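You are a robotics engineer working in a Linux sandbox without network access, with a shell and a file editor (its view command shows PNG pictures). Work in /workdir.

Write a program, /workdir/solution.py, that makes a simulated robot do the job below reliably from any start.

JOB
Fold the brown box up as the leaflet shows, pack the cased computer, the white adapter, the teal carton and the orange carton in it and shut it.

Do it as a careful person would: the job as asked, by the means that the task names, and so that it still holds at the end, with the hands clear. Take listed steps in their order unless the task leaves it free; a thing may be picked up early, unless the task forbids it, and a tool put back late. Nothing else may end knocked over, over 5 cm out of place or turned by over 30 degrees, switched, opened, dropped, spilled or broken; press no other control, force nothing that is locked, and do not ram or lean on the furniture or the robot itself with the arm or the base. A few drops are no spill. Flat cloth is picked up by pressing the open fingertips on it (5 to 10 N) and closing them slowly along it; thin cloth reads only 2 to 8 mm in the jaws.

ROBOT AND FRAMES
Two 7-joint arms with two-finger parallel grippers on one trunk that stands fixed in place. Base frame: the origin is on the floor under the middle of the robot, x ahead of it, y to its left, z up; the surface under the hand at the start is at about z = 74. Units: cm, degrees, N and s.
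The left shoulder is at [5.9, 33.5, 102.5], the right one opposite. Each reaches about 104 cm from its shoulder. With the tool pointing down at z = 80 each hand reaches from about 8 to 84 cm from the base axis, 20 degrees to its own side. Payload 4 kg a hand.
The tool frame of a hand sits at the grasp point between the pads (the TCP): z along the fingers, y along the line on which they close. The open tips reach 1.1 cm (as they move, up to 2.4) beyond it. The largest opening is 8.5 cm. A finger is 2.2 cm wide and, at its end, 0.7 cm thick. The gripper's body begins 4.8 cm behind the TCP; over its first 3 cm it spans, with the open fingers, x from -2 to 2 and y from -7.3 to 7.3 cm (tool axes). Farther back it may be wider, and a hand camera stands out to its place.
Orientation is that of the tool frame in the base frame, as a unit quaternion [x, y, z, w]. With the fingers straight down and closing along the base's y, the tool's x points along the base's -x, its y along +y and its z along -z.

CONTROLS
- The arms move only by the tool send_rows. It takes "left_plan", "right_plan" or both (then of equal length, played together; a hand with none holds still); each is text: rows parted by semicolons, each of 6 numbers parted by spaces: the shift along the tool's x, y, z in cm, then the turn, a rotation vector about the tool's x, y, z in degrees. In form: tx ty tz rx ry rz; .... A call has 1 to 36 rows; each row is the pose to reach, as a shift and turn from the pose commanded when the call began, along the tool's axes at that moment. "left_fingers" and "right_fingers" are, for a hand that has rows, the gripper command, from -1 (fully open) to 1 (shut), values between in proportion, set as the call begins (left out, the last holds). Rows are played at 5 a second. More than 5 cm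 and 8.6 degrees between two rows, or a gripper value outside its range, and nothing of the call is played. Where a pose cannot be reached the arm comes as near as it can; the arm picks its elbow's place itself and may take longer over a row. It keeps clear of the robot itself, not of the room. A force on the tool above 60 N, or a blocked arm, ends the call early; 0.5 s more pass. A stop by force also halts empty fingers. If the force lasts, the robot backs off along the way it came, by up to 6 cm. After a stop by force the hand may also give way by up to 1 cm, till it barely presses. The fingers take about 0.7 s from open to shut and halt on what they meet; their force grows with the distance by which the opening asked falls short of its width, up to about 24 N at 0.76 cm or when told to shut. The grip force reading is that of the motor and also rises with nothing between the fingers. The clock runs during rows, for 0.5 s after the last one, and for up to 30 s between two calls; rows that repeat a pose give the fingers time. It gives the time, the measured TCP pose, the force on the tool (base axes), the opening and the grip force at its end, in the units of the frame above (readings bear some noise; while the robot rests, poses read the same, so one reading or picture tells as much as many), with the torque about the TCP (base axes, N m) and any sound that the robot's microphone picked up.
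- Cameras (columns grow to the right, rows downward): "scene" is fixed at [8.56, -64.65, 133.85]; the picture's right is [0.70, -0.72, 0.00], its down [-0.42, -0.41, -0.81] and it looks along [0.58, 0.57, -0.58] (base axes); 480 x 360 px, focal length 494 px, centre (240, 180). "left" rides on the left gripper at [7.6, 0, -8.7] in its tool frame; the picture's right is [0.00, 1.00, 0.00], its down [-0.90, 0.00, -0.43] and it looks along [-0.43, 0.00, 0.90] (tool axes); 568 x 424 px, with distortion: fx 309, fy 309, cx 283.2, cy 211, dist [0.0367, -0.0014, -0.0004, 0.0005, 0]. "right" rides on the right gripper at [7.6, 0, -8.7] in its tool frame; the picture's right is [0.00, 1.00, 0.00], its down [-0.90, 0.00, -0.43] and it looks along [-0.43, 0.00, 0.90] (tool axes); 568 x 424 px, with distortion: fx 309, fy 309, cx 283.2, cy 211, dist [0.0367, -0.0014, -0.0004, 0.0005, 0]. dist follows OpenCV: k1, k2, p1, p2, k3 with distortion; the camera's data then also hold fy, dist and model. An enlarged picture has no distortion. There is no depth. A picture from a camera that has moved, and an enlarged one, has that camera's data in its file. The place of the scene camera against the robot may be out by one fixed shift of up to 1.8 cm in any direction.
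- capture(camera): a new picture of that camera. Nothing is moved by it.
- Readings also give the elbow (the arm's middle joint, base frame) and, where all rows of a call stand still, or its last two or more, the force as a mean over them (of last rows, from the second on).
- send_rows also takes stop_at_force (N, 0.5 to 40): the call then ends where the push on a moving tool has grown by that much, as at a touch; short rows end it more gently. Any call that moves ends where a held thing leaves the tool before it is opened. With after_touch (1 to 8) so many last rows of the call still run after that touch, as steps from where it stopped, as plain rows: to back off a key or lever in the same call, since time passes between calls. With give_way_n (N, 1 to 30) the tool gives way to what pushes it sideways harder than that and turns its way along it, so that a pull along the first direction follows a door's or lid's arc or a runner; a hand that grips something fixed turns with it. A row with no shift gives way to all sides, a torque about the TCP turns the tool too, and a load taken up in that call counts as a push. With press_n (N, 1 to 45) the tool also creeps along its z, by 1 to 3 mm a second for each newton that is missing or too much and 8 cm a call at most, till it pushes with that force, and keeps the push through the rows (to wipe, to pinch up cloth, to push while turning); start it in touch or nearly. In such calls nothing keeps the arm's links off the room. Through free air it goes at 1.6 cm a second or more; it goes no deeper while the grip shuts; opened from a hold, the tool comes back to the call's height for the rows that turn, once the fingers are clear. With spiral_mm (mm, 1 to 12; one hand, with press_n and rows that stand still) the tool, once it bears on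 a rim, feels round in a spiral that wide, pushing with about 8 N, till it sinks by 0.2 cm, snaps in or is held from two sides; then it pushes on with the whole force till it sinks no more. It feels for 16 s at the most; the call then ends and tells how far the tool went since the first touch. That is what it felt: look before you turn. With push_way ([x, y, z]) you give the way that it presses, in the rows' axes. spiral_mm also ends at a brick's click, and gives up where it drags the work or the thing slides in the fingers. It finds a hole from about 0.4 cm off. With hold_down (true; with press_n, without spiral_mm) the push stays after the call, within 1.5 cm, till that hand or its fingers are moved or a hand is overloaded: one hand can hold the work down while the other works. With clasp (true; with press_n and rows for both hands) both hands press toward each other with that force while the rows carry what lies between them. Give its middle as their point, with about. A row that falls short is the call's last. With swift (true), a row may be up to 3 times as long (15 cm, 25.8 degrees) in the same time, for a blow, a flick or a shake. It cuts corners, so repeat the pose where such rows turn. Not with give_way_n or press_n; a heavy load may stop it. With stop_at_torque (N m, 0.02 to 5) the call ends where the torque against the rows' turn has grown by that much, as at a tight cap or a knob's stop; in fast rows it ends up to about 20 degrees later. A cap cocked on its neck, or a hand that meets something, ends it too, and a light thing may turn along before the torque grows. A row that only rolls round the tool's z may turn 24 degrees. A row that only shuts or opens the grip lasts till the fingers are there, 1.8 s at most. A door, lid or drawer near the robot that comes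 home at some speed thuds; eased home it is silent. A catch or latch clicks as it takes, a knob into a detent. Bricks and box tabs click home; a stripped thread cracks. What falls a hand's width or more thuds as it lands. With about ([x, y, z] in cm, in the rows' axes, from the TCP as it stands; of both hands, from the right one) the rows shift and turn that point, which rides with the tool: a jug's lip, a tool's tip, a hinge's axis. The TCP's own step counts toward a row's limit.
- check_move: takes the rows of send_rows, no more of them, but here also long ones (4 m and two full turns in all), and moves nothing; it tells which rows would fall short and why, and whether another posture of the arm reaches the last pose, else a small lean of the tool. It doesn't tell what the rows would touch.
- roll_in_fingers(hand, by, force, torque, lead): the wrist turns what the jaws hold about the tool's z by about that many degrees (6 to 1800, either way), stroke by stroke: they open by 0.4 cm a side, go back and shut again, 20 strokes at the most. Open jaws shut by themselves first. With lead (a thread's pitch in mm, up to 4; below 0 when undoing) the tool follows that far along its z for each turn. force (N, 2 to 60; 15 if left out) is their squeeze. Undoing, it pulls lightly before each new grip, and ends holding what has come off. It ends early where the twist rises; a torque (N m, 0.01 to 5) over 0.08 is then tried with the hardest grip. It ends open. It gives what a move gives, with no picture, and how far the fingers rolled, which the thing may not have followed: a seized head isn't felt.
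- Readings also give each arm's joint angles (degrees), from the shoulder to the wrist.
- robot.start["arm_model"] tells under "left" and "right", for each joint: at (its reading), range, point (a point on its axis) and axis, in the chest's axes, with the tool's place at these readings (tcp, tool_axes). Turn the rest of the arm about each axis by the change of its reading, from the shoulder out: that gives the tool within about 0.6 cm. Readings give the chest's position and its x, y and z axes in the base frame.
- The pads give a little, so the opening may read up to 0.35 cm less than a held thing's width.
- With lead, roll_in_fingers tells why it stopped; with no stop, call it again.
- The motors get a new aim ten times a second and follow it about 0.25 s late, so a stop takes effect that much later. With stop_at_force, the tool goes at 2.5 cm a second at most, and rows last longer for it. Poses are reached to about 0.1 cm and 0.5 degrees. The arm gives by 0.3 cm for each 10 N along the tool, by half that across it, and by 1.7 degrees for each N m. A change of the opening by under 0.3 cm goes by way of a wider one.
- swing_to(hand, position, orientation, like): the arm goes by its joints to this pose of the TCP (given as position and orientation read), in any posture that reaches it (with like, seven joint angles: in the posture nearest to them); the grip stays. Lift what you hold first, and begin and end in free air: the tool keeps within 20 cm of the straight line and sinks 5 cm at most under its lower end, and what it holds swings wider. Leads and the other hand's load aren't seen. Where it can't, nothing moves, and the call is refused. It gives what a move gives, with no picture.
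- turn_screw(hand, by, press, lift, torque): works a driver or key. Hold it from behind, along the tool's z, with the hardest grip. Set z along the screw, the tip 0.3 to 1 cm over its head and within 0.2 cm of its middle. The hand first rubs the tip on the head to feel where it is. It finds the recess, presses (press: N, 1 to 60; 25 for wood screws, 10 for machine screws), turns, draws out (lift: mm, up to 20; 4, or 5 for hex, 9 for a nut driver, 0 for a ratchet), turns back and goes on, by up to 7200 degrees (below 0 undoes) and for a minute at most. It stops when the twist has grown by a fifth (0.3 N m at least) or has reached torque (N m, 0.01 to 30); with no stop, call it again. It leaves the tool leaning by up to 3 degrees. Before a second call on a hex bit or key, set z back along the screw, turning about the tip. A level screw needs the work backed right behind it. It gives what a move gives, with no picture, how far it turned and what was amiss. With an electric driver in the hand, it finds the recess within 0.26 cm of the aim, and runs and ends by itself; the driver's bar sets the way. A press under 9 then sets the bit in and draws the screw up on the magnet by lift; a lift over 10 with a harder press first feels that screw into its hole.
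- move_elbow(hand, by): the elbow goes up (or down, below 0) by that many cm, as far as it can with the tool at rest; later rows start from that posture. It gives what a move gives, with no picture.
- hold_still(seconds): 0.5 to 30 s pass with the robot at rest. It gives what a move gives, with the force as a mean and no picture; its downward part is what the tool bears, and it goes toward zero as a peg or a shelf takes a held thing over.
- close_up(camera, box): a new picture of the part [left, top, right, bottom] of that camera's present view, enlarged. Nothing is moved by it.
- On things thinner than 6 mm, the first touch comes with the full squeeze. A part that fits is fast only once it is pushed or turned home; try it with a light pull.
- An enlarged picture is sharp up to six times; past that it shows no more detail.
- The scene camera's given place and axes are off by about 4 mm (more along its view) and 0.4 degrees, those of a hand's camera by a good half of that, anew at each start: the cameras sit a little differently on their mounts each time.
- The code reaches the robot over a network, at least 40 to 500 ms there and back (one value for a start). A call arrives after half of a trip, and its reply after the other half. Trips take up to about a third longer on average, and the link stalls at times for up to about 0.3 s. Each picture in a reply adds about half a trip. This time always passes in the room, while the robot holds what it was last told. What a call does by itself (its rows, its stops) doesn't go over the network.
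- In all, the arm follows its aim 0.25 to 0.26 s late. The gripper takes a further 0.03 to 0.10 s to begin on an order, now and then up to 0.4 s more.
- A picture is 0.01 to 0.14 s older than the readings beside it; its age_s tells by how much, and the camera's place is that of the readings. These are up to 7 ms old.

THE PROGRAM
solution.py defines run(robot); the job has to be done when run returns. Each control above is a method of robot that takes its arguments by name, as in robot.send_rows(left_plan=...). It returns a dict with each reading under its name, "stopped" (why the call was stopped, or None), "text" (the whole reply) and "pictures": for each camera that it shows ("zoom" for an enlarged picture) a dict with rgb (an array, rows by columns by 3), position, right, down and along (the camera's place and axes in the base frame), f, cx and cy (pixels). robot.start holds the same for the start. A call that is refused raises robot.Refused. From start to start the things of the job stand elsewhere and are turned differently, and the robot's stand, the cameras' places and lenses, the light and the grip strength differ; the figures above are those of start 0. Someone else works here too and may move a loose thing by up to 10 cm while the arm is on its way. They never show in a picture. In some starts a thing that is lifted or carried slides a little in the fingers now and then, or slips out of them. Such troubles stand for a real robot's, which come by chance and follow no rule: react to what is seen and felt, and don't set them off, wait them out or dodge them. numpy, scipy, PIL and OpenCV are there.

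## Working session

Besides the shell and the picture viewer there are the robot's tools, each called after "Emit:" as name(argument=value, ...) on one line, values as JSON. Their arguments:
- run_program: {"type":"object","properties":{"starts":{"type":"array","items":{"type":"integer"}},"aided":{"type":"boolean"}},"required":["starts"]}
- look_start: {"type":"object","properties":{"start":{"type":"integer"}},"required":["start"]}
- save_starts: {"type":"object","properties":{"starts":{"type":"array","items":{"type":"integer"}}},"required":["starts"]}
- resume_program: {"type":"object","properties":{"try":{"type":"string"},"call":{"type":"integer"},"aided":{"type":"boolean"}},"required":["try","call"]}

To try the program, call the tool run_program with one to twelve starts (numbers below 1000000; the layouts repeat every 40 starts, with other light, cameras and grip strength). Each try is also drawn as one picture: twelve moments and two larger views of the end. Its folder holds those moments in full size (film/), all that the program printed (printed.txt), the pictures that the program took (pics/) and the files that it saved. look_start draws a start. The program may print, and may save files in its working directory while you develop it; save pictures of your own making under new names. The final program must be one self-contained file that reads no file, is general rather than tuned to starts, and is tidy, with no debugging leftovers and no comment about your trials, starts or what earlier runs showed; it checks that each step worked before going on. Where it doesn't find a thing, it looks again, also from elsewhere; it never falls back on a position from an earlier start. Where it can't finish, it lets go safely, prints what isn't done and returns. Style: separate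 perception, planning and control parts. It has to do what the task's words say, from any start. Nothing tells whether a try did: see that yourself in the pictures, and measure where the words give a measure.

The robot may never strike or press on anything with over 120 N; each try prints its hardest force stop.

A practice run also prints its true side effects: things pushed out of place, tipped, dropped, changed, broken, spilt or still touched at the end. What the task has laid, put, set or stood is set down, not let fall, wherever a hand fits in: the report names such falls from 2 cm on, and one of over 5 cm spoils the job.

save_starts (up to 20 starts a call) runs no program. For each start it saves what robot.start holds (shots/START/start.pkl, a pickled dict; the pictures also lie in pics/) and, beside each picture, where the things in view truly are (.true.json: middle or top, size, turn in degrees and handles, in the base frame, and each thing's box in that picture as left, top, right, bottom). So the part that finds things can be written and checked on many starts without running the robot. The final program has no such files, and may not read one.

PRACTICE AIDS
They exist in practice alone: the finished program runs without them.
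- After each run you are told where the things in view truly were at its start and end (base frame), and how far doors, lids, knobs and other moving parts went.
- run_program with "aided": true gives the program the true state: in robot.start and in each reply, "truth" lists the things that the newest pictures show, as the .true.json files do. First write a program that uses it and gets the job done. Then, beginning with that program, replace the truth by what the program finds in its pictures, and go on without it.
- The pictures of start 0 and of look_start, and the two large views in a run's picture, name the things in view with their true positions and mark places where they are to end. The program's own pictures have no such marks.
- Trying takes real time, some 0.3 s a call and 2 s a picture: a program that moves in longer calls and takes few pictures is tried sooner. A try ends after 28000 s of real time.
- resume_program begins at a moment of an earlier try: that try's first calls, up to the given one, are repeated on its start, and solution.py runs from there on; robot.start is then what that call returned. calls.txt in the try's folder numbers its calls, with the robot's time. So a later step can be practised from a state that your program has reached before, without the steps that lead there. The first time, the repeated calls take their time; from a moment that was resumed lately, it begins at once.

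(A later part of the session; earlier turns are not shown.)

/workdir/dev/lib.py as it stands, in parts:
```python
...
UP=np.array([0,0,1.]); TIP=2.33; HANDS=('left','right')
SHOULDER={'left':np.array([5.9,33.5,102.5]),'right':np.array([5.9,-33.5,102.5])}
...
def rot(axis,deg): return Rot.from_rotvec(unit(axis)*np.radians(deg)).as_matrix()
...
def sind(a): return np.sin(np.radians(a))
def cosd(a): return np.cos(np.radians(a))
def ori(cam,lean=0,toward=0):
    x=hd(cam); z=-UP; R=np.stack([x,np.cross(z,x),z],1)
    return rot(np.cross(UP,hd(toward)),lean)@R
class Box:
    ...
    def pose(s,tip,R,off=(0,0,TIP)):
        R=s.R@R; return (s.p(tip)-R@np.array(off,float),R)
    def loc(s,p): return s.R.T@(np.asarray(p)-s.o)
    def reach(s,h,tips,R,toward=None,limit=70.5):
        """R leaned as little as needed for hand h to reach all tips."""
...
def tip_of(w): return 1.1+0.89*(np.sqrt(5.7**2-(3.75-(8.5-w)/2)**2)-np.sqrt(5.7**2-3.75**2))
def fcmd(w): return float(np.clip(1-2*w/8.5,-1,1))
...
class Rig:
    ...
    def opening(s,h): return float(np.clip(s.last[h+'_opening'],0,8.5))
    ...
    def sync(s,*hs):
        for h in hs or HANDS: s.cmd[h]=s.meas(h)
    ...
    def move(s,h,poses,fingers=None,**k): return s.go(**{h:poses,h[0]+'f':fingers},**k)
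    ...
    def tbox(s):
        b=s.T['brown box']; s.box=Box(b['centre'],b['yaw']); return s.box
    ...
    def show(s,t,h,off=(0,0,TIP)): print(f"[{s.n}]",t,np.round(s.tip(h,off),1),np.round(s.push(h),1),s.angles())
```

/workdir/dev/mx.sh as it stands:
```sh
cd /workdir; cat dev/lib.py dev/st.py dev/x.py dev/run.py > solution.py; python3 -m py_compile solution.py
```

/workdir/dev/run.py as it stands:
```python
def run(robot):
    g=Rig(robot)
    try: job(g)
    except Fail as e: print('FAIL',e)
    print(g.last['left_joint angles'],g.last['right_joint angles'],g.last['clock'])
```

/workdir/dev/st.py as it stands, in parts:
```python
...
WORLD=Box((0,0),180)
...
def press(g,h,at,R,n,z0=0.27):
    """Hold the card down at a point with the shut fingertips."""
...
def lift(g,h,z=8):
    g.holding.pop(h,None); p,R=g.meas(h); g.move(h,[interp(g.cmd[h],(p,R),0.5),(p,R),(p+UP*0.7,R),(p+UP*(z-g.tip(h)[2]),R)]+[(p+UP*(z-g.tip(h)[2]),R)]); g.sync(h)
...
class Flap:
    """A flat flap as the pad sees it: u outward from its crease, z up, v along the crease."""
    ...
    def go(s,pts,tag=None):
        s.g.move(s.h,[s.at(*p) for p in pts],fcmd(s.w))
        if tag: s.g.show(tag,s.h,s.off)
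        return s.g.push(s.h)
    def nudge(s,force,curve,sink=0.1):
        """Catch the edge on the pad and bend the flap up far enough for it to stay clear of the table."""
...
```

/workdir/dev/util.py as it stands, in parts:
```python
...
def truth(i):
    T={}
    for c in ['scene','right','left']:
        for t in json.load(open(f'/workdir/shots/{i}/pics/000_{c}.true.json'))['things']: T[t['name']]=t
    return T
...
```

```bash
cd /workdir; cat dev/util.py | head -40; python3 - <<'EOF'
import sys; sys.path.insert(0,'dev')
from util import *
import numpy as np
t=truth(0)
for n in ('cased computer','white adapter','teal carton','orange carton'): print(t[n])
rows=[]
for s in range(40):
    t=truth(s); r=[]
    for n in ('cased computer','white adapter','teal carton','orange carton'):
        if n in t:
            c=t[n]['centre']; r.append(f"{np.hypot(c[0]-5.9,c[1]-33.5):.0f}/{np.hypot(c[0]-5.9,c[1]+33.5):.0f}")
        else: r.append('--')
    rows.append(f"{s}:"+' '.join(r))
print(' | '.join(rows))
EOF
```

```text
import pickle, json, numpy as np, cv2
from PIL import Image
def loadpic(f):
    d=json.load(open(f[:-4]+'.json')); d['rgb']=np.array(Image.open(f).convert('RGB'))
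    for k in ['position','right','down','along']: d[k]=np.array(d[k],float)
    return d
def proj(p,P):
    P=np.asarray(P,float); d=P-p['position']; z=d@p['along']; x=d@p['right']/z; y=d@p['down']/z
    if p.get('dist') is not None:
        k1,k2,p1,p2,k3=p['dist']; r=x*x+y*y; s=1+k1*r+k2*r*r+k3*r**3
        x,y=x*s+2*p1*x*y+p2*(r+2*x*x), y*s+p1*(r+2*y*y)+2*p2*x*y
    return np.stack([p['f']*x+p['cx'],p.get('fy',p['f'])*y+p['cy']],-1),z
def truth(i):
    T={}
    for c in ['scene','right','left']:
        for t in json.load(open(f'/workdir/shots/{i}/pics/000_{c}.true.json'))['things']: T[t['name']]=t
    return T
def start(i): return pickle.load(open(f'/workdir/shots/{i}/start.pkl','rb'))
def ortho(p,o,yaw,xr,yr,z,res):
    a=np.radians(yaw); X,Y=np.meshgrid(np.arange(xr[0],xr[1],1/res),np.arange(yr[1],yr[0],-1/res))
    W=np.stack([o[0]+np.cos(a)*X-np.sin(a)*Y,o[1]+np.sin(a)*X+np.cos(a)*Y,np.full_like(X,z)],-1)
    uv,zz=proj(p,W); uv=uv.astype(np.float32)
    m=(zz>0)&(uv[...,0]>=0)&(uv[...,1]>=0)&(uv[...,0]<p['rgb'].shape[1]-1)&(uv[...,1]<p['rgb'].shape[0]-1)
    return cv2.remap(p['rgb'],uv[...,0],uv[...,1],cv2.INTER_LINEAR)*m[...,None],m
{'name': 'cased computer', 'centre': [79.0, 18.3, 75.3], 'size': [8.4, 5.4, 2.7], 'yaw': 165.0, 'tilt': 0, 'foot_top_z': [74.0, 76.7], 'box': [216, 312, 263, 370]}
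{'name': 'white adapter', 'centre': [52.9, 12.7, 75.2], 'size': [6.2, 4.0, 2.5], 'yaw': 13.0, 'tilt': 0, 'foot_top_z': [74.0, 76.5], 'box': [150, 148, 205, 209]}
{'name': 'teal carton', 'centre': [62.9, 14.1, 75.2], 'size': [7.4, 3.8, 2.4], 'yaw': -100.0, 'tilt': 0, 'foot_top_z': [74.0, 76.4], 'box': [168, 230, 231, 271]}
{'name': 'orange carton', 'centre': [51.7, 21.7, 75.1], 'size': [4.6, 4.0, 2.2], 'yaw': 161.0, 'tilt': 0, 'foot_top_z': [74.0, 76.2], 'box': [233, 142, 278, 194]}
0:75/90 51/66 60/74 47/72 | 1:76/77 59/63 72/82 65/70 | 2:74/77 64/60 73/87 60/74 | 3:62/68 56/52 82/86 48/57 | 4:54/86 38/71 61/83 48/70 | 5:71/94 51/75 56/89 60/77 | 6:72/76 59/66 81/87 53/71 | 7:50/50 67/79 54/62 66/62 | 8:65/79 49/69 62/86 49/77 | 9:69/72 62/63 79/86 60/75 | 10:62/67 52/55 74/87 45/61 | 11:44/57 55/74 39/66 57/63 | 12:51/78 57/70 72/86 71/77 | 13:55/77 55/87 70/85 77/95 | 14:57/80 67/79 64/94 54/88 | 15:69/81 48/69 76/95 65/88 | 16:61/76 40/75 59/85 42/63 | 17:67/72 49/55 53/74 41/60 | 18:77/81 66/72 73/86 64/80 | 19:67/70 52/75 70/82 50/55 | 20:37/79 46/72 62/83 52/65 | 21:44/78 52/70 55/81 40/60 | 22:43/70 72/84 69/74 47/63 | 23:77/94 82/105 67/90 57/80 | 24:65/81 50/71 77/99 55/81 | 25:69/85 48/74 57/73 58/84 | 26:55/70 55/60 71/86 44/60 | 27:46/59 69/84 61/69 55/58 | 28:59/69 45/54 67/83 47/66 | 29:63/78 52/70 67/90 49/56 | 30:61/68 56/73 80/81 49/61 | 31:56/75 48/63 71/95 47/77 | 32:61/67 48/63 40/66 73/81 | 33:82/81 65/66 73/84 62/72 | 34:48/63 55/75 52/83 42/72 | 35:52/81 59/75 67/86 43/69 | 36:68/75 54/70 82/79 73/71 | 37:73/91 48/68 60/88 40/64 | 38:77/75 57/57 62/70 72/81 | 39:53/72 62/85 50/58 69/83
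```

```bash
cd /workdir; cat >> dev/st.py <<'EOF'
def seat(g):
    h='left'; B=g.tbox(); R=B.reach(h,[(0,-7,4.4)],ori(180),0); z0=1.1*abs(R[2,0])
    def at(z): return B.pose((0,-6.95,z+z0),R)
    g.move(h,[at(9)]*3+[at(5.5)]*2,1); g.sync(h)
    for z in (4.2,3.8): g.move(h,[at(z)]*3); g.show('seat',h)
    g.move(h,[at(5),at(9)])
def corner(R,U):
    """The corner of the shut fingertips that lies toward U."""
    return np.array([0,np.sign(R[:,1]@np.array(U,float))*0.65,TIP])
def back(g):
    h='right'; B=g.tbox(); L=21.18
    RL=B.reach('left',[(0,1.5,0)],ori(180,20,-90),0)
    F=Flap(g,h,(0,7.4,0),(0,1,0),L,ori(180,5,90))
    g.go(left=B.pose((0,1.5,9),RL),right=[B.pose((8,22,12),F.R),F.at(L+0.9,7)],rf=-1,lf=1); g.sync()
    press(g,'left',(0,1.5),RL,20)
    F.nudge(5.5,[(L*cosd(a),L*sind(a)) for a in np.arange(2,31,2)],0)
    B=g.box; R=ori(180,35,90); off=corner(R,(0,-1,0))
    def at(r,a): return B.pose((0,7.4+r*cosd(a),r*sind(a)),R,off)
    g.move(h,[F.at(L+2.5,10)]); g.move(h,[at(L+2,12)]*3+[at(L+1.5,3)]*2,1); g.sync(h); g.show('down',h,off)
    g.move(h,[at(20.5,3)]+[at(20.4,a) for a in range(8,50,6)],step=1.5); g.show('half',h,off)
    g.move(h,[at(19.8,a) for a in range(56,93,6)]+[at(19.8,91)]*3,step=1.5); g.show('up',h,off)
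    g.move(h,[at(19.8,a) for a in range(85,36,-8)]+[at(24,30),at(27,45)]); g.show('rel',h,off)
    lift(g,'left',12)
ITEMS={'cased computer':((-3.6,-1.8),180,5.4),'white adapter':((4.7,-2.3),180,4.0),'teal carton':((4.1,3.6),180,3.8),'orange carton':((-4,3.5),-90,4.6)}
def wrist(pose): return pose[0]-pose[1][:,2]*(33.4-TIP)
def grasps(h,it,widths):
    c=np.array([*it['centre'][:2],74+1.5]); out=[]; d=c-SHOULDER[h]; rad=np.degrees(np.arctan2(d[1],d[0]))
    for w in widths:
        cam=it['yaw']+(0 if abs(w-it['size'][1])<0.1 else 90); cam=rad+(cam-rad+90)%180-90
        for a in range(-40,41,4):
            for b in range(-10,11,5):
                R=ori(cam)@rot((0,1,0),a)@rot((1,0,0),b); p=(c+UP*0.1-R[:,2]*(tip_of(w)-1.0*(not a==0)*0-0.0)+UP*(tip_of(w)*0),R)
                p=(c-R[:,2]*(tip_of(w)-0.6),R)
                if np.linalg.norm(wrist(p)-SHOULDER[h])<70: out.append((abs(a)+4*abs(b)+w,p,w))
    return sorted(out,key=lambda x:x[0])
def pick(g,h,G):
    _,(p,R),w=G
    g.move(h,[(p+UP*11,R)]*2,fcmd(min(8.5,w+2.6))); g.sync(h); g.move(h,[(p+UP*3,R),(p,R),(p,R)])
    g.move(h,[(p,R)]*3,1); print('grip',g.opening(h),w); g.move(h,[(p+UP*7,R)]*4); g.show('lifted',h)
def put(g,h,pose,w):
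    p,R=pose; g.move(h,[(p+UP*7,R)]*2); g.sync(h); g.move(h,(p+UP*1,R)); g.move(h,(p-UP*0.4,R),stop_at_force=4); g.show('put',h)
    g.move(h,[g.cmd[h]]*2,fcmd(w+0.7)); g.move(h,(p+UP*10,R))
def pack(g):
    park={'left':WORLD.pose((-45,-25,22),ori(180,20,0)),'right':WORLD.pose((-45,32,28),ori(180,10,0))}
    for n,(xy,cam,w) in ITEMS.items():
        B=g.tbox(); it=g.T[n]; G=[x for x in grasps('right',it,[w]) if x[0]<w+1]
        if not G:
            G=grasps('left',it,[v for v in it['size'][:2] if v<7.5])[0]
            g.go(right=park['right']); pick(g,'left',G); p,R=G[1]; c=np.array(it['centre'])
            k=0 if abs(w-it['size'][1])<0.1 else 90
            Q=rot(UP,(B.yaw-it['yaw']-k+90)%180-90); s=B.p((2,-14,c[2]-74))
            put(g,'left',(s+Q@(p-c),Q@R),G[2]); g.go(left=park['left'],right=B.pose((6,-14,14),ori(180))); it=g.T[n]; print(it)
            G=grasps('right',it,[w])
        else: g.go(left=park['left'])
        pick(g,'right',G[0]); R=B.R@ori(cam)
        put(g,'right',(B.p((*xy,1.5+0.27))-R[:,2]*(tip_of(w)-0.6),R),w); print(n,np.round(B.loc(g.T[n]['centre']),1),g.T[n]['yaw'])
    g.go(right=park['right'])
EOF
cat > dev/x.py <<'EOF'
def job(g):
    seat(g); back(g); pack(g)
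EOF
sh dev/mx.sh; tail -2 runs/032_start27/calls.txt
```

```text
104 240.8 s send_rows
105 242.6 s send_rows
```

Emit:
resume_program(try="runs/032_start27", call=105, aided=true)

```text
start 27: the program ran to its end; ended at 381 s after 71 calls; force stops 0; side effects: none; picture: runs/033_start27/film.png
truly, at the start (base frame, cm): brown box middle [50.8, -18.1, 74.1], turned 177.0 degrees; cased computer middle [45.3, 10.6, 75.3], turned 16.0 degrees; brown box inside top [50.8, -18.3, 74.3], turned 177.0 degrees; white adapter middle [73.0, 17.8, 75.2], turned 124.0 degrees; teal carton middle [61.2, 8.2, 75.2], turned 102.0 degrees; orange carton middle [51.7, 2.2, 75.1], turned 65.0 degrees; brown box back wall middle [50.3, -27.6, 74.1], turned to -0.0 degrees (shut 90.0, open 0.0); brown box right back ear middle [38.6, -26.9, 74.1], turned to 0.0 degrees (shut 90.0, open 0.0); brown box lid middle [49.8, -36.5, 74.1], turned to 0.0 degrees (shut 90.0, open 0.0); brown box right side middle [39.1, -17.5, 74.1], turned to 0.0 degrees (shut 90.0, open 0.0); brown box right lid wing middle [39.0, -36.2, 74.1], turned to 0.0 degrees (shut 90.0, open 0.0); brown box left back ear middle [62.0, -28.2, 74.1], turned to 0.0 degrees (shut 90.0, open 0.0); brown box left side middle [62.5, -18.8, 74.1], turned to 0.0 degrees (shut 90.0, open 0.0); brown box left lid wing middle [60.5, -37.4, 74.1], turned to 0.0 degrees (shut 90.0, open 0.0); brown box front wall middle [51.4, -8.7, 74.1], turned to -0.0 degrees (shut 90.0, open 0.0); brown box lid flap middle [49.3, -45.0, 74.1], turned to 0.0 degrees (shut 90.0, open 0.0)
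truly, at the end (base frame, cm): brown box middle [45.9, -23.8, 74.1], turned 179.0 degrees; cased computer middle [43.0, 7.9, 75.3], turned 15.0 degrees; brown box inside top [45.9, -23.9, 74.3], turned 179.0 degrees; white adapter middle [41.3, -21.4, 75.5], turned 179.0 degrees; teal carton middle [41.9, -27.3, 75.5], turned -1.0 degrees; orange carton middle [49.9, -27.6, 75.4], turned 179.0 degrees; brown box right back ear middle [38.3, -31.1, 76.2], turned to 79.3 degrees (shut 90.0, open 0.0); brown box lid middle [45.5, -41.7, 77.0], turned to 18.7 degrees (shut 90.0, open 0.0); brown box left back ear middle [53.1, -31.2, 76.2], turned to 84.0 degrees (shut 90.0, open 0.0); brown box lid flap middle [45.4, -49.5, 80.3], turned to 1.3 degrees (shut 90.0, open 0.0); brown box back wall middle [45.7, -33.2, 74.3], turned to 3.6 degrees (shut 90.0, open 0.0); brown box wall top middle [46.0, -16.7, 78.3], turned to 82.0 degrees (shut 90.0, open 0.0); brown box right side middle [36.2, -23.6, 76.2], turned to 88.8 degrees (shut 90.0, open 0.0); brown box right lid wing middle [34.8, -41.7, 77.1], turned to 0.2 degrees (shut 90.0, open 0.0); brown box left side middle [55.6, -23.9, 76.2], turned to 88.5 degrees (shut 90.0, open 0.0); brown box left lid wing middle [56.3, -42.1, 77.1], turned to 0.2 degrees (shut 90.0, open 0.0)
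truly, parts that move: brown box back wall turns from 90 (shut) to 0 (open) degrees: -0 at the start, -0.2 to 21.3 on the way, 3.6 at the end; brown box right back ear turns from 90 (shut) to 0 (open) degrees: 0 at the start, 0 to 79.3 on the way, 79.3 at the end; brown box lid turns from 90 (shut) to 0 (open) degrees: 0 at the start, -0.1 to 26.9 on the way, 18.7 at the end; brown box right side turns from 90 (shut) to 0 (open) degrees: 0 at the start, 0 to 90.5 on the way, 88.8 at the end; brown box right lid wing turns from 90 (shut) to 0 (open) degrees: 0 at the start, 0 to 0.2 on the way, 0.2 at the end; brown box left back ear turns from 90 (shut) to 0 (open) degrees: 0 at the start, 0 to 84 on the way, 84 at the end; brown box left side turns from 90 (shut) to 0 (open) degrees: 0 at the start, 0 to 88.5 on the way, 88.5 at the end; brown box left lid wing turns from 90 (shut) to 0 (open) degrees: 0 at the start, 0 to 0.2 on the way, 0.2 at the end
  MSG 2 heard: click, click
[2] seat [ 0.  -7.   4.5] [1.2 0.3 3.3] RS89 RFE90 RBE79 FW89 WT82 IW97 box[45.8, -23.7, 74.2] 179.0 t0
[3] seat [-0.  -6.9  4.5] [ 1.4 -1.   8.1] 
[10] hold [-0.   1.4  0.4] [ 0.1 -0.3 18.6] box[45.8, -23.8, 74.1] 179.0 t0
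[11] push [ 0.3 28.5  0. ] [0.4 4.3 1.1] 
[12] push [ 0.3 28.5  0. ] [0.5 6.4 1.5] 
[13] nudge [ 0.3 25.4 10.5] [-0.3  2.3  0.4] BW14 LID20 LF2 box[45.8, -23.7, 74.1] 179.0 t0
[14] rel [ 0.1 29.5 10.4] [-0.8 -0.9 -0.1] BW0 LID3
[16] down [ 0.2 29.9  1.1] [ 0.8 -0.3 -0.2] 
[17] half [-0.2 22.2 14. ] [ 0.1  0.6 -1.1] BW21 LID27 box[45.9, -23.7, 74.1] 179.0 t0
[18] up [-0.2  7.2 19.7] [0.1 0.2 0.2] BW4 LID19
[19] rel [-0.1 26.6 18.9] [ 0.2 -0.3 -1.3] 
grip 2.93 5.4
[25] lifted [  1.4 -34.3   7.5] [-0.  -0.1  0.3] box[45.9, -23.8, 74.1] 179.0 t0
[28] put [-3.5 -1.9  0.5] [-0.   0.1  0.2] 
cased computer [  3.5 -31.6   1.3] 15.0
grip 3.98 4.0
[35] lifted [-26.3 -42.2   7.8] [ 0.3 -0.3 -0.6] 
[38] put [  1.7 -13.9   0.9] [-0.   0.1  1.3] 
{'name': 'white adapter', 'centre': [44.7, -9.8, 75.2], 'size': [6.2, 4.0, 2.5], 'yaw': 179.0, 'tilt': 0, 'foot_top_z': [74.0, 76.5]}
grip 4.02 4.0
[45] lifted [  1.6 -14.    7.7] [ 0.2  0.3 -0.2] 
[48] put [ 4.6 -2.3  1. ] [-0.2  0.4  0. ] 
white adapter [ 4.6 -2.3  1.5] 179.0
grip 3.78 3.8
[55] lifted [-14.7 -32.4   7.9] [ 0.1  0.2 -0.1] 
[58] put [4.  3.6 1.2] [-0.2 -1.1  1.5] 
teal carton [3.9 3.6 1.5] -1.0
grip 4.62 4.6
[65] lifted [ -5.3 -26.2   7.8] [0.  0.3 0.4] 
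[68] put [-4.   3.7  1.7] [ 0.3  0.3 -0.3] 
orange carton [-4.1  3.7  1.4] 179.0
[2.2, 4.1, -14.4, 119.1, 10.7, 38.4, -24.0] [-49.4, 10.7, -59.5, 101.7, 12.0, 63.3, -13.7] 380.8
```

```bash
cd /workdir; ls; ls dev runs | head -100; cat dev/lib.py
```

```text
__pycache__
dev
pics
runs
shots
solution.py
start0
dev:
a.png
b.png
e.py
edges.py
last.sh
lib.py
lib0.py
m0.png
m1.png
m2.png
m3.png
mk.sh
mont.py
mx.sh
run.py
st.py
util.py
x.py

runs:
003_start0
004_start27
005_start27
006_start11
006_start27
006_start30
007_start11
007_start27
007_start30
008_start27
008_start30
009_start27
009_start30
010_start27
011_start27
012_start20
013_start27
014_start27
014_start36
015_start11
016_start11
017_start11
018_start27
018_start36
019_start11
020_start27
021_start27
022_start27
023_start27
024_start27
025_start27
026_start27
027_start27
028_start27
029_start27
030_start27
031_start27
032_start27
033_start27
import numpy as np, cv2, time
from scipy.spatial.transform import Rotation as Rot
np.set_printoptions(precision=2, suppress=True, linewidth=200)
STD=('clock','position','orientation','ft_force','torque','opening','grasp_force','joint angles','elbow','z of','axes','mean force','pressing with','stops so far')
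UP=np.array([0,0,1.]); TIP=2.33; HANDS=('left','right')
SHOULDER={'left':np.array([5.9,33.5,102.5]),'right':np.array([5.9,-33.5,102.5])}
def unit(v): v=np.asarray(v,float); return v/np.linalg.norm(v)
def rot(axis,deg): return Rot.from_rotvec(unit(axis)*np.radians(deg)).as_matrix()
def hd(deg): a=np.radians(deg); return np.array([np.cos(a),np.sin(a),0])
def sind(a): return np.sin(np.radians(a))
def cosd(a): return np.cos(np.radians(a))
def ori(cam,lean=0,toward=0):
    x=hd(cam); z=-UP; R=np.stack([x,np.cross(z,x),z],1)
    return rot(np.cross(UP,hd(toward)),lean)@R
class Box:
    def __init__(s,c,yaw,z=74.0): s.o=np.array([c[0],c[1],z],float); s.yaw=yaw; s.R=rot(UP,yaw)
    def p(s,v): return s.o+s.R@np.array(v,float)
    def pose(s,tip,R,off=(0,0,TIP)):
        R=s.R@R; return (s.p(tip)-R@np.array(off,float),R)
    def loc(s,p): return s.R.T@(np.asarray(p)-s.o)
    def reach(s,h,tips,R,toward=None,limit=70.5):
        """R leaned as little as needed for hand h to reach all tips."""
        tips=np.atleast_2d(tips)
        if toward is None:
            d=s.loc(SHOULDER[h])-tips.mean(0); toward=np.degrees(np.arctan2(d[1],d[0]))
        for a in range(0,50):
            Q=rot(np.cross(UP,hd(toward)),a)@R
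            if max(np.linalg.norm(s.p(t-Q[:,2]*33.4)-SHOULDER[h]) for t in tips)<limit: break
        if a: print('  lean',h,a,round(toward))
        return Q
def interp(a,b,t): 
    return (a[0]+(b[0]-a[0])*t, a[1]@Rot.from_rotvec(Rot.from_matrix(a[1].T@b[1]).as_rotvec()*t).as_matrix())
def ang(a,b): return np.degrees(Rot.from_matrix(a.T@b).magnitude())
def tip_of(w): return 1.1+0.89*(np.sqrt(5.7**2-(3.75-(8.5-w)/2)**2)-np.sqrt(5.7**2-3.75**2))
def fcmd(w): return float(np.clip(1-2*w/8.5,-1,1))
def spheres(w):
    t=tip_of(w); w=w/2; S=[]
    for k in (1,-1): S+=[(0,k*(w+.2),t-1,1.15),(0,k*(w+.4),t-3,1.3),(0,k*(.8*w+1.4),t-5,2),(0,k*(.5*w+2.8),t-7,2.2),(0,k*(4.2+.2*w),-6.4,2.2),(6,k*2.5,-16,2.8)]
    S+=[(0,0,-7,3.9),(0,0,-10,4.2),(7.6,0,-9.6,3.2)]+[(0,0,z,4.7) for z in (-14,-18,-22,-26.5,-31)]
    return np.array(S)
def gap(a,wa,b,wb):
    A,B=spheres(wa),spheres(wb)
    return (np.linalg.norm((A[:,:3]@a[1].T+a[0])[:,None]-(B[:,:3]@b[1].T+b[0])[None],axis=2)-A[:,3:]-B[:,3]).min()
class Fail(Exception): pass
class Rig:
    def __init__(s,robot):
        s.r=robot; s.last=robot.start; s.cmd={h:s.meas(h) for h in HANDS}; s.T={}; s.n=0; s.note(robot.start); s.box=None; s.holding={}
    def meas(s,h): return (np.array(s.last[h+'_position'],float),Rot.from_quat(s.last[h+'_orientation']).as_matrix())
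    def force(s,h): return np.array(s.last.get(h+'_mean force',s.last[h+'_ft_force']),float)
    def opening(s,h): return float(np.clip(s.last[h+'_opening'],0,8.5))
    def note(s,o):
        if 'left_position' in o: s.last=o
        t=o.get('truth')
        if t:
            if isinstance(t,dict): t=t.get('things',t)
            s.fresh=set()
            for x in t: s.T[x['name']]=x; s.fresh.add(x['name'])
        return o
    def call(s,name,**k):
        s.n+=1; o=s.note(getattr(s.r,name)(**k))
        if name in ('send_rows','hold_still','swing_to'):
            for l in o['text'].split('\n'):
                if not any(l.split(':')[0].endswith(w) for w in STD) and l!=o['stopped']: print('  MSG',s.n,l[:200])
        return o
    def sync(s,*hs):
        for h in hs or HANDS: s.cmd[h]=s.meas(h)
    def swing(s,h,pose,like):
        s.call('swing_to',hand=h,position=[float(v) for v in pose[0]],orientation=[float(v) for v in Rot.from_matrix(pose[1]).as_quat()],like=like); s.cmd[h]=pose
    def go(s,left=None,right=None,step=4.5,turn=8.3,lf=None,rf=None,**k):
        P={h:(p if isinstance(p,list) else [p]) for h,p in (('left',left),('right',right)) if p is not None}
        for h,p in s.holding.items(): P.setdefault(h,[p])
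        n=max(len(p) for p in P.values()); rows={h:[] for h in P}; cur=dict(s.cmd)
        for i in range(n):
            tg={h:p[min(i,len(p)-1)] for h,p in P.items()}
            m=max(1,int(np.ceil(max(max(np.linalg.norm(tg[h][0]-cur[h][0])/step,ang(tg[h][1],cur[h][1])/turn) for h in P))))
            for h in P: rows[h]+=[interp(cur[h],tg[h],(j+1)/m) for j in range(m)]; cur[h]=tg[h]
        N=len(next(iter(rows.values())))
        c=min(gap(*[v for h in HANDS for v in (rows[h][i] if h in rows else s.meas(h),s.opening(h))]) for i in range(N))
        if c<1: print('  HAND GAP',s.n+1,round(c,1))
        if c<-1: raise Fail('hands would meet')
        a=0
        while a<N:
            kw=dict(k)
            for h in P:
                p0,R0=s.cmd[h]; part=rows[h][a:a+36]
                kw[h+'_plan']='; '.join(' '.join(f'{v:.3f}' for v in np.r_[R0.T@(p-p0),np.degrees(Rot.from_matrix(R0.T@R).as_rotvec())]) for p,R in part)
                f=lf if h=='left' else rf
                if f is not None: kw[h+'_fingers']=f
            o=s.call('send_rows',**kw)
            if o['stopped'] or 'out of reach' in o['text']:
                why=str(o['stopped']); s.sync(*P)
                if 'stop_at_force' in k and 'as was asked' in why: return False
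                print('  STOP',s.n,why[:200])
                if 'left the tool' not in why: raise Fail(why)
                a=min(N-1,a+max(0,int(why.split('row ')[1].split()[0])-2)); continue
            for h in P: s.cmd[h]=rows[h][a:a+36][-1]
            a+=36
        return True
    def move(s,h,poses,fingers=None,**k): return s.go(**{h:poses,h[0]+'f':fingers},**k)
    def tip(s,h,off=(0,0,TIP)):
        p,R=s.meas(h); return s.box.loc(p+R@np.array(off))
    def push(s,h): return s.box.R.T@s.force(h)
    def tbox(s):
        b=s.T['brown box']; s.box=Box(b['centre'],b['yaw']); return s.box
    def angles(s):
        ab={'right side':'RS','left side':'LS','right front ear':'RFE','left front ear':'LFE','right back ear':'RBE','left back ear':'LBE','front wall':'FW','wall top':'WT','inner wall':'IW','back wall':'BW','lid':'LID','right lid wing':'RW','left lid wing':'LW','lid flap':'LF'}
        s.seen=getattr(s,'seen',{}); o=[]
        for k,v in ab.items():
            if 'brown box '+k in s.fresh:
                a=s.T['brown box '+k]['now']
                if abs(a-s.seen.get(v,0))>1.4: o.append(f"{v}{a:.0f}"); s.seen[v]=a
        b=s.T.get('brown box'); t=f"box{b['centre']} {b['yaw']} t{b['tilt']}" if b else ''
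        if t!=s.seen.get('box'): o.append(t); s.seen['box']=t
        return ' '.join(o)
    def show(s,t,h,off=(0,0,TIP)): print(f"[{s.n}]",t,np.round(s.tip(h,off),1),np.round(s.push(h),1),s.angles())
```

```bash
cd /workdir; cat dev/st.py; echo ------; cat dev/x.py; echo -----; cat dev/run.py; cat dev/mx.sh; cat dev/util.py
```

```text
LIKE={'left':[-8,21,-27,90,10,71,-21],'right':[-6,34,-43,82,23,73,-39]}
WORLD=Box((0,0),180)
def home(g):
    for h,y in (('left',20),('right',-22)):
        g.swing(h,WORLD.pose((-45,-y,30),ori(180,20,0)),LIKE[h])
def press(g,h,at,R,n,z0=0.27):
    """Hold the card down at a point with the shut fingertips."""
    B=g.box; c=np.array([*at,z0+1.1*abs(R[2,0])+0.65*abs(R[2,1])])
    g.move(h,[B.pose(c+UP*z,R) for z in (5,0.5,0,-0.3,-0.5,-0.5,-0.5)],1)
    for want in (0.65*n,n,n,n):
        f=g.push(h)
        if f[2]>0.9*n and np.hypot(*f[:2])<4: break
        c=c+np.clip((f-UP*want)/(16,16,22),-0.9,0.9); g.move(h,[B.pose(c-UP*0.5,R)]*3)
    g.holding[h]=g.cmd[h]; g.tbox(); g.show('hold',h)
def lift(g,h,z=8):
    g.holding.pop(h,None); p,R=g.meas(h); g.move(h,[interp(g.cmd[h],(p,R),0.5),(p,R),(p+UP*0.7,R),(p+UP*(z-g.tip(h)[2]),R)]+[(p+UP*(z-g.tip(h)[2]),R)]); g.sync(h)
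def pad(R,U,w):
    """The middle of the lower edge of the pad that lies toward U, in the tool frame."""
    return np.array([0,np.sign(R[:,1]@np.array(U,float))*w/2,tip_of(w)])
def drag(g,goal):
    for _ in range(6):
        B=g.tbox(); d=goal.o-B.o; dy=(goal.yaw-B.yaw+180)%360-180; print('drag',d,dy)
        if np.linalg.norm(d)<1 and abs(dy)<2.5: return
        k=min(1.4,12/np.linalg.norm(d),30/max(abs(dy),1e-3)); F=[Box(B.o+k*d*t,B.yaw+k*dy*t*t) for t in np.linspace(0,1,2+int(k*max(np.linalg.norm(d),abs(dy)/2.5)/0.8))]
        A={'left':(0,-8),'right':(0,14)}; O={'left':WORLD.R@ori(180,20,-60),'right':WORLD.R@ori(180,8,40)}
        def at(F,dz,h): R=O[h]; return (F.p((*A[h],0.27+dz+1.1*abs(R[2,0])+0.65*abs(R[2,1])))-R[:,2]*TIP,R)
        g.go(**{h:[at(B,z,h) for z in (6,1,0.2,-0.2)]+[at(f,-0.2,h) for f in F]+[at(F[-1],z,h) for z in (-0.2,0.7,6)] for h in HANDS},lf=1,rf=1)
class Flap:
    """A flat flap as the pad sees it: u outward from its crease, z up, v along the crease."""
    def __init__(s,g,h,H,U,L,R,w=8.5):
        s.g,s.h,s.H,s.U,s.L,s.R,s.w=g,h,np.array(H,float),np.array(U,float),L,R,w; s.off=pad(R,U,w)
    def at(s,u,z,v=0): return s.g.box.pose(s.H+s.U*u+UP*(z+1.1*abs(s.R[2,0]))+np.cross(UP,s.U)*v,s.R,s.off)
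    def go(s,pts,tag=None):
        s.g.move(s.h,[s.at(*p) for p in pts],fcmd(s.w))
        if tag: s.g.show(tag,s.h,s.off)
        return s.g.push(s.h)
    def nudge(s,force,curve,sink=0.1):
        """Catch the edge on the pad and bend the flap up far enough for it to stay clear of the table."""
        L=s.L; u=L-force/15
        f=s.go([(L+0.9,3),(L+0.9,0.8),(L+0.9,0.2),(L+0.8,-sink),(L+0.1,-sink),((L+u)/2,-sink)]+[(u,-sink)]*3,'push')
        for _ in range(3):
            n=f@s.U-0.5*max(f[2],0)
            if n>0.85*force: break
            u-=min((force-n)/12,0.8); f=s.go([(u,-sink)]*3,'push')
        edge=(s.g.tip(s.h,s.off)-s.H)@s.U; squeeze=edge-u; s.H+=s.U*(edge+0.1-L)
        f=s.go([(a-0.1-squeeze,z) for a,z in curve],'nudge'); a,z=curve[-1]
        s.go([(a,z),(L+0.9,z)],'rel')
        return f@s.U>2
def arc(r,a): return (r*cosd(a)+0.135*sind(a),0.135+r*sind(a)-0.135*cosd(a))
def fold(g,F,force,top,r,dwell,v):
    L=F.L; F.go([(L+0.9,7)])
    for _ in range(3):
        if F.nudge(force,[(L*cosd(a),L*sind(a)) for a in range(3,34,3)]): break
    else: raise Fail('nudge')
    F.go([(L+0.9,0.3),(L+0.5,0.1)]+[(L*cosd(a)-0.45,max(0.1,L*sind(a)-1.0)) for a in (10,20,28,36,44,52,60)],'under')
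    f=F.go([(*arc(r,a),v*min(1,(a-60)/40)) for a in list(range(70,top,10))+[top,top]],'over')
    if np.linalg.norm(f)<1.5: raise Fail('over')
    F.go([(*arc(r,top),v)]*int(dwell*5),'dwell')
    F.go([(*arc(r+0.2,a),v) for a in (125,100)]+[(1,L+0.5,v),(1.5,8,v)],'rel'); g.tbox()
def side(g,s):
    R=ori(90,5,90-90*s)
    g.move('right',g.box.pose((11.5*s,6,8),R))
    fold(g,Flap(g,'right',(9.65*s,0.5,0),(s,0,0),4.12,R),12,146,3,13,3*s)
def ear(g,s,f,th=80,top=148,dwell=3):
    B=g.box; h='right'; R=B.reach(h,[(12*s,10*f,2)],ori(90))
    U=np.array([s*cosd(th),0,sind(th)]); N=np.array([-s*sind(th),0,cosd(th)]); Y=np.array([0,f,0.]); H=np.array([9.65*s,7.1*f,0.135])
    def at(e,v=3.2,u=2.6,z=2.0):
        d=cosd(e)*Y+sind(e)*N; n=sind(e)*Y-cosd(e)*N
        c=H+u*U+v*d+n*(0.135+0.75*abs(n[0])+1.1*abs(n[1])); return B.pose((c[0],c[1],z),R)
    g.move(h,[at(-20,z=6.5),at(-20)]+[at(e) for e in (0,15,30,45,60,75,90,90)],1); g.show('ear90',h)
    g.move(h,[at(e) for e in np.linspace(105,top,5)]+[at(top)]*int(dwell*5)); g.show('ear top',h)
    g.move(h,[at(top-25),at(top-50,z=4),at(top-50,z=6.5)]); g.show('ear rel',h); g.tbox()
def front(g):
    h='left'; F=Flap(g,h,(0,-7.4,0),(0,-1,0),8.8,ori(180,5,-90)); F.go([(9.7,7)]); g.sync(h)
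    F.nudge(9,[(8.78,0.3),(8.75,0.7),(8.65,1.3),(8.45,2),(8.15,2.6),(7.75,3.2),(7.2,3.8),(6.5,4.3)],0)
    F.R=ori(180,27,-90); F.go([(9.7,3),(9.7,2),(9.7,2)]); g.sync(h)
    g.move(h,[F.at(*p) for p in ((9.4,0.3),(8.3,0.3),(7.9,1.2),(7.3,2),(6.4,2.4),(5.4,1.5),(4.6,0.5),(4.2,0.5))],step=0.6); g.show('under',h,F.off)
    g.move(h,[F.at(*arc(r,a)) for r,a in ((3.9,20),(3.7,35),(3.5,50),(3.4,65),(3.3,80),(3.3,92))],step=0.5); g.show('wall',h,F.off)
    F.go([arc(3.3,92)]*15,'dwell')
    F.go([(2,3.6),(5,4),(9,6),(9,10)],'rel'); g.tbox()
def roll(g):
    h='left'; B=g.box; R=B.reach(h,[(0,-4,2)],ori(180),0); z0=1.1*abs(R[2,0])
    def at(y,z): return B.pose((2,y,z+z0),R)
    g.move(h,[at(-16,11)]*3+[at(-16,5)]*3,1); g.sync(h)
    g.move(h,[at(-11.5,5.3),at(-9.5,6.8),at(-8,7.5)],step=1)
    for y,z in ((-6.4,7.5),(-5.3,7),(-4.6,6),(-4.2,4.9),(-4.1,3.9),(-4.2,3),(-4.5,2.3)):
        g.move(h,at(y,z),step=0.6); g.show('roll',h)
    g.move(h,[at(y,z)]*20); g.show('dwell',h)
    g.move(h,[at(-3.7,3.5),at(-4.1,5),at(-5.7,7),at(-9,9),at(-13,11)]); g.show('rel',h); g.tbox()
def lock(g):
    h='left'; B=g.box
    def at(y,z,t,w):
        R=B.reach(h,[(0,-7,2)],ori(180,t,-90),0); return B.pose((1,y,z+1.1*abs(R[2,0])),R,pad(R,(0,-1,0),w))
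    g.move(h,[at(-15,9,45,4.5)]+[at(-15,2.6,45,4.5)]*3,fcmd(4.5)); g.sync(h)
    g.move(h,at(-7.55,2.5,45,4.5),step=1); g.show('up',h)
    for w,z,t in ((4.5,2.3,29),(4.1,2,18),(3.6,1.5,9),(3.2,0.6,0),(2.4,0.55,0),(1.7,0.55,0),(1,0.55,0),(0,0.55,0)):
        g.move(h,[at(-7.55,z,t,max(w,1))]*2,fcmd(w)); g.show(f'shut {w} {g.opening(h):.2f} {g.last["left_grasp_force"]}',h)
    g.move(h,[g.cmd[h]]*3,fcmd(3)); g.show('open',h); g.move(h,[g.cmd[h]]*3,fcmd(5.5)); lift(g,h,9); g.show('rel',h)
def upright(g,s):
    h='right'; B=g.box; R=B.reach(h,[(12.5*s,3,2.8)],ori(90))
    g.move(h,[B.pose((x*s,3,z),R) for x,z in ((12.5,6.5),(12.5,2.8),(11,2.8))+((10.1,2.8),)*5+((11,2.8),(12,3),(12,6.5))]); g.show('upright',h)
def clamp(g):
    h='right'; B=g.box; R=ori(90,25,90)
    def at(x,z): return B.pose((x,-0.5,z),R)
    g.move(h,[at(10.1,7)]*3,fcmd(3.5)); g.sync(h); g.move(h,[at(10.1,1.3),at(9.65,1.3)])
    g.move(h,[at(9.65,1.3)]*3,1); g.holding[h]=g.cmd[h]; g.show(f'clamp {g.opening(h)}',h)
def unclamp(g):
    g.holding.pop('right'); g.move('right',[g.cmd['right']]*2,fcmd(3)); lift(g,'right')
def seat(g):
    h='left'; B=g.tbox(); R=B.reach(h,[(0,-7,4.4)],ori(180),0); z0=1.1*abs(R[2,0])
    def at(z): return B.pose((0,-6.95,z+z0),R)
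    g.move(h,[at(9)]*3+[at(5.5)]*2,1); g.sync(h)
    for z in (4.2,3.8): g.move(h,[at(z)]*3); g.show('seat',h)
    g.move(h,[at(5),at(9)])
def corner(R,U):
    """The corner of the shut fingertips that lies toward U."""
    return np.array([0,np.sign(R[:,1]@np.array(U,float))*0.65,TIP])
def back(g):
    h='right'; B=g.tbox(); L=21.18
    RL=B.reach('left',[(0,1.5,0)],ori(180,20,-90),0)
    F=Flap(g,h,(0,7.4,0),(0,1,0),L,ori(180,5,90))
    g.go(left=B.pose((0,1.5,9),RL),right=[B.pose((8,22,12),F.R),F.at(L+0.9,7)],rf=-1,lf=1); g.sync()
    press(g,'left',(0,1.5),RL,20)
    F.nudge(5.5,[(L*cosd(a),L*sind(a)) for a in np.arange(2,31,2)],0)
    B=g.box; R=ori(180,35,90); off=corner(R,(0,-1,0))
    def at(r,a): return B.pose((0,7.4+r*cosd(a),r*sind(a)),R,off)
    g.move(h,[F.at(L+2.5,10)]); g.move(h,[at(L+2,12)]*3+[at(L+1.5,3)]*2,1); g.sync(h); g.show('down',h,off)
    g.move(h,[at(20.5,3)]+[at(20.4,a) for a in range(8,50,6)],step=1.5); g.show('half',h,off)
    g.move(h,[at(19.8,a) for a in range(56,93,6)]+[at(19.8,91)]*3,step=1.5); g.show('up',h,off)
    g.move(h,[at(19.8,a) for a in range(85,36,-8)]+[at(24,30),at(27,45)]); g.show('rel',h,off)
    lift(g,'left',12)
ITEMS={'cased computer':((-3.6,-1.8),180,5.4),'white adapter':((4.7,-2.3),180,4.0),'teal carton':((4.1,3.6),180,3.8),'orange carton':((-4,3.5),-90,4.6)}
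def wrist(pose): return pose[0]-pose[1][:,2]*(33.4-TIP)
def grasps(h,it,widths):
    c=np.array([*it['centre'][:2],74+1.5]); out=[]; d=c-SHOULDER[h]; rad=np.degrees(np.arctan2(d[1],d[0]))
    for w in widths:
        cam=it['yaw']+(0 if abs(w-it['size'][1])<0.1 else 90); cam=rad+(cam-rad+90)%180-90
        for a in range(-40,41,4):
            for b in range(-10,11,5):
                R=ori(cam)@rot((0,1,0),a)@rot((1,0,0),b); p=(c+UP*0.1-R[:,2]*(tip_of(w)-1.0*(not a==0)*0-0.0)+UP*(tip_of(w)*0),R)
                p=(c-R[:,2]*(tip_of(w)-0.6),R)
                if np.linalg.norm(wrist(p)-SHOULDER[h])<70: out.append((abs(a)+4*abs(b)+w,p,w))
    return sorted(out,key=lambda x:x[0])
def pick(g,h,G):
    _,(p,R),w=G
    g.move(h,[(p+UP*11,R)]*2,fcmd(min(8.5,w+2.6))); g.sync(h); g.move(h,[(p+UP*3,R),(p,R),(p,R)])
    g.move(h,[(p,R)]*3,1); print('grip',g.opening(h),w); g.move(h,[(p+UP*7,R)]*4); g.show('lifted',h)
def put(g,h,pose,w):
    p,R=pose; g.move(h,[(p+UP*7,R)]*2); g.sync(h); g.move(h,(p+UP*1,R)); g.move(h,(p-UP*0.4,R),stop_at_force=4); g.show('put',h)
    g.move(h,[g.cmd[h]]*2,fcmd(w+0.7)); g.move(h,(p+UP*10,R))
def pack(g):
    park={'left':WORLD.pose((-45,-25,22),ori(180,20,0)),'right':WORLD.pose((-45,32,28),ori(180,10,0))}
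    for n,(xy,cam,w) in ITEMS.items():
        B=g.tbox(); it=g.T[n]; G=[x for x in grasps('right',it,[w]) if x[0]<w+1]
        if not G:
            G=grasps('left',it,[v for v in it['size'][:2] if v<7.5])[0]
            g.go(right=park['right']); pick(g,'left',G); p,R=G[1]; c=np.array(it['centre'])
            k=0 if abs(w-it['size'][1])<0.1 else 90
            Q=rot(UP,(B.yaw-it['yaw']-k+90)%180-90); s=B.p((2,-14,c[2]-74))
            put(g,'left',(s+Q@(p-c),Q@R),G[2]); g.go(left=park['left'],right=B.pose((6,-14,14),ori(180))); it=g.T[n]; print(it)
            G=grasps('right',it,[w])
        else: g.go(left=park['left'])
        pick(g,'right',G[0]); R=B.R@ori(cam)
        put(g,'right',(B.p((*xy,1.5+0.27))-R[:,2]*(tip_of(w)-0.6),R),w); print(n,np.round(B.loc(g.T[n]['centre']),1),g.T[n]['yaw'])
    g.go(right=park['right'])
------
def job(g):
    seat(g); back(g); pack(g)
-----
def run(robot):
    g=Rig(robot)
    try: job(g)
    except Fail as e: print('FAIL',e)
    print(g.last['left_joint angles'],g.last['right_joint angles'],g.last['clock'])
cd /workdir; cat dev/lib.py dev/st.py dev/x.py dev/run.py > solution.py; python3 -m py_compile solution.py
import pickle, json, numpy as np, cv2
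from PIL import Image
def loadpic(f):
    d=json.load(open(f[:-4]+'.json')); d['rgb']=np.array(Image.open(f).convert('RGB'))
    for k in ['position','right','down','along']: d[k]=np.array(d[k],float)
    return d
def proj(p,P):
    P=np.asarray(P,float); d=P-p['position']; z=d@p['along']; x=d@p['right']/z; y=d@p['down']/z
    if p.get('dist') is not None:
        k1,k2,p1,p2,k3=p['dist']; r=x*x+y*y; s=1+k1*r+k2*r*r+k3*r**3
        x,y=x*s+2*p1*x*y+p2*(r+2*x*x), y*s+p1*(r+2*y*y)+2*p2*x*y
    return np.stack([p['f']*x+p['cx'],p.get('fy',p['f'])*y+p['cy']],-1),z
def truth(i):
    T={}
    for c in ['scene','right','left']:
        for t in json.load(open(f'/workdir/shots/{i}/pics/000_{c}.true.json'))['things']: T[t['name']]=t
    return T
def start(i): return pickle.load(open(f'/workdir/shots/{i}/start.pkl','rb'))
def ortho(p,o,yaw,xr,yr,z,res):
    a=np.radians(yaw); X,Y=np.meshgrid(np.arange(xr[0],xr[1],1/res),np.arange(yr[1],yr[0],-1/res))
    W=np.stack([o[0]+np.cos(a)*X-np.sin(a)*Y,o[1]+np.sin(a)*X+np.cos(a)*Y,np.full_like(X,z)],-1)
    uv,zz=proj(p,W); uv=uv.astype(np.float32)
    m=(zz>0)&(uv[...,0]>=0)&(uv[...,1]>=0)&(uv[...,0]<p['rgb'].shape[1]-1)&(uv[...,1]<p['rgb'].shape[0]-1)
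    return cv2.remap(p['rgb'],uv[...,0],uv[...,1],cv2.INTER_LINEAR)*m[...,None],m
```

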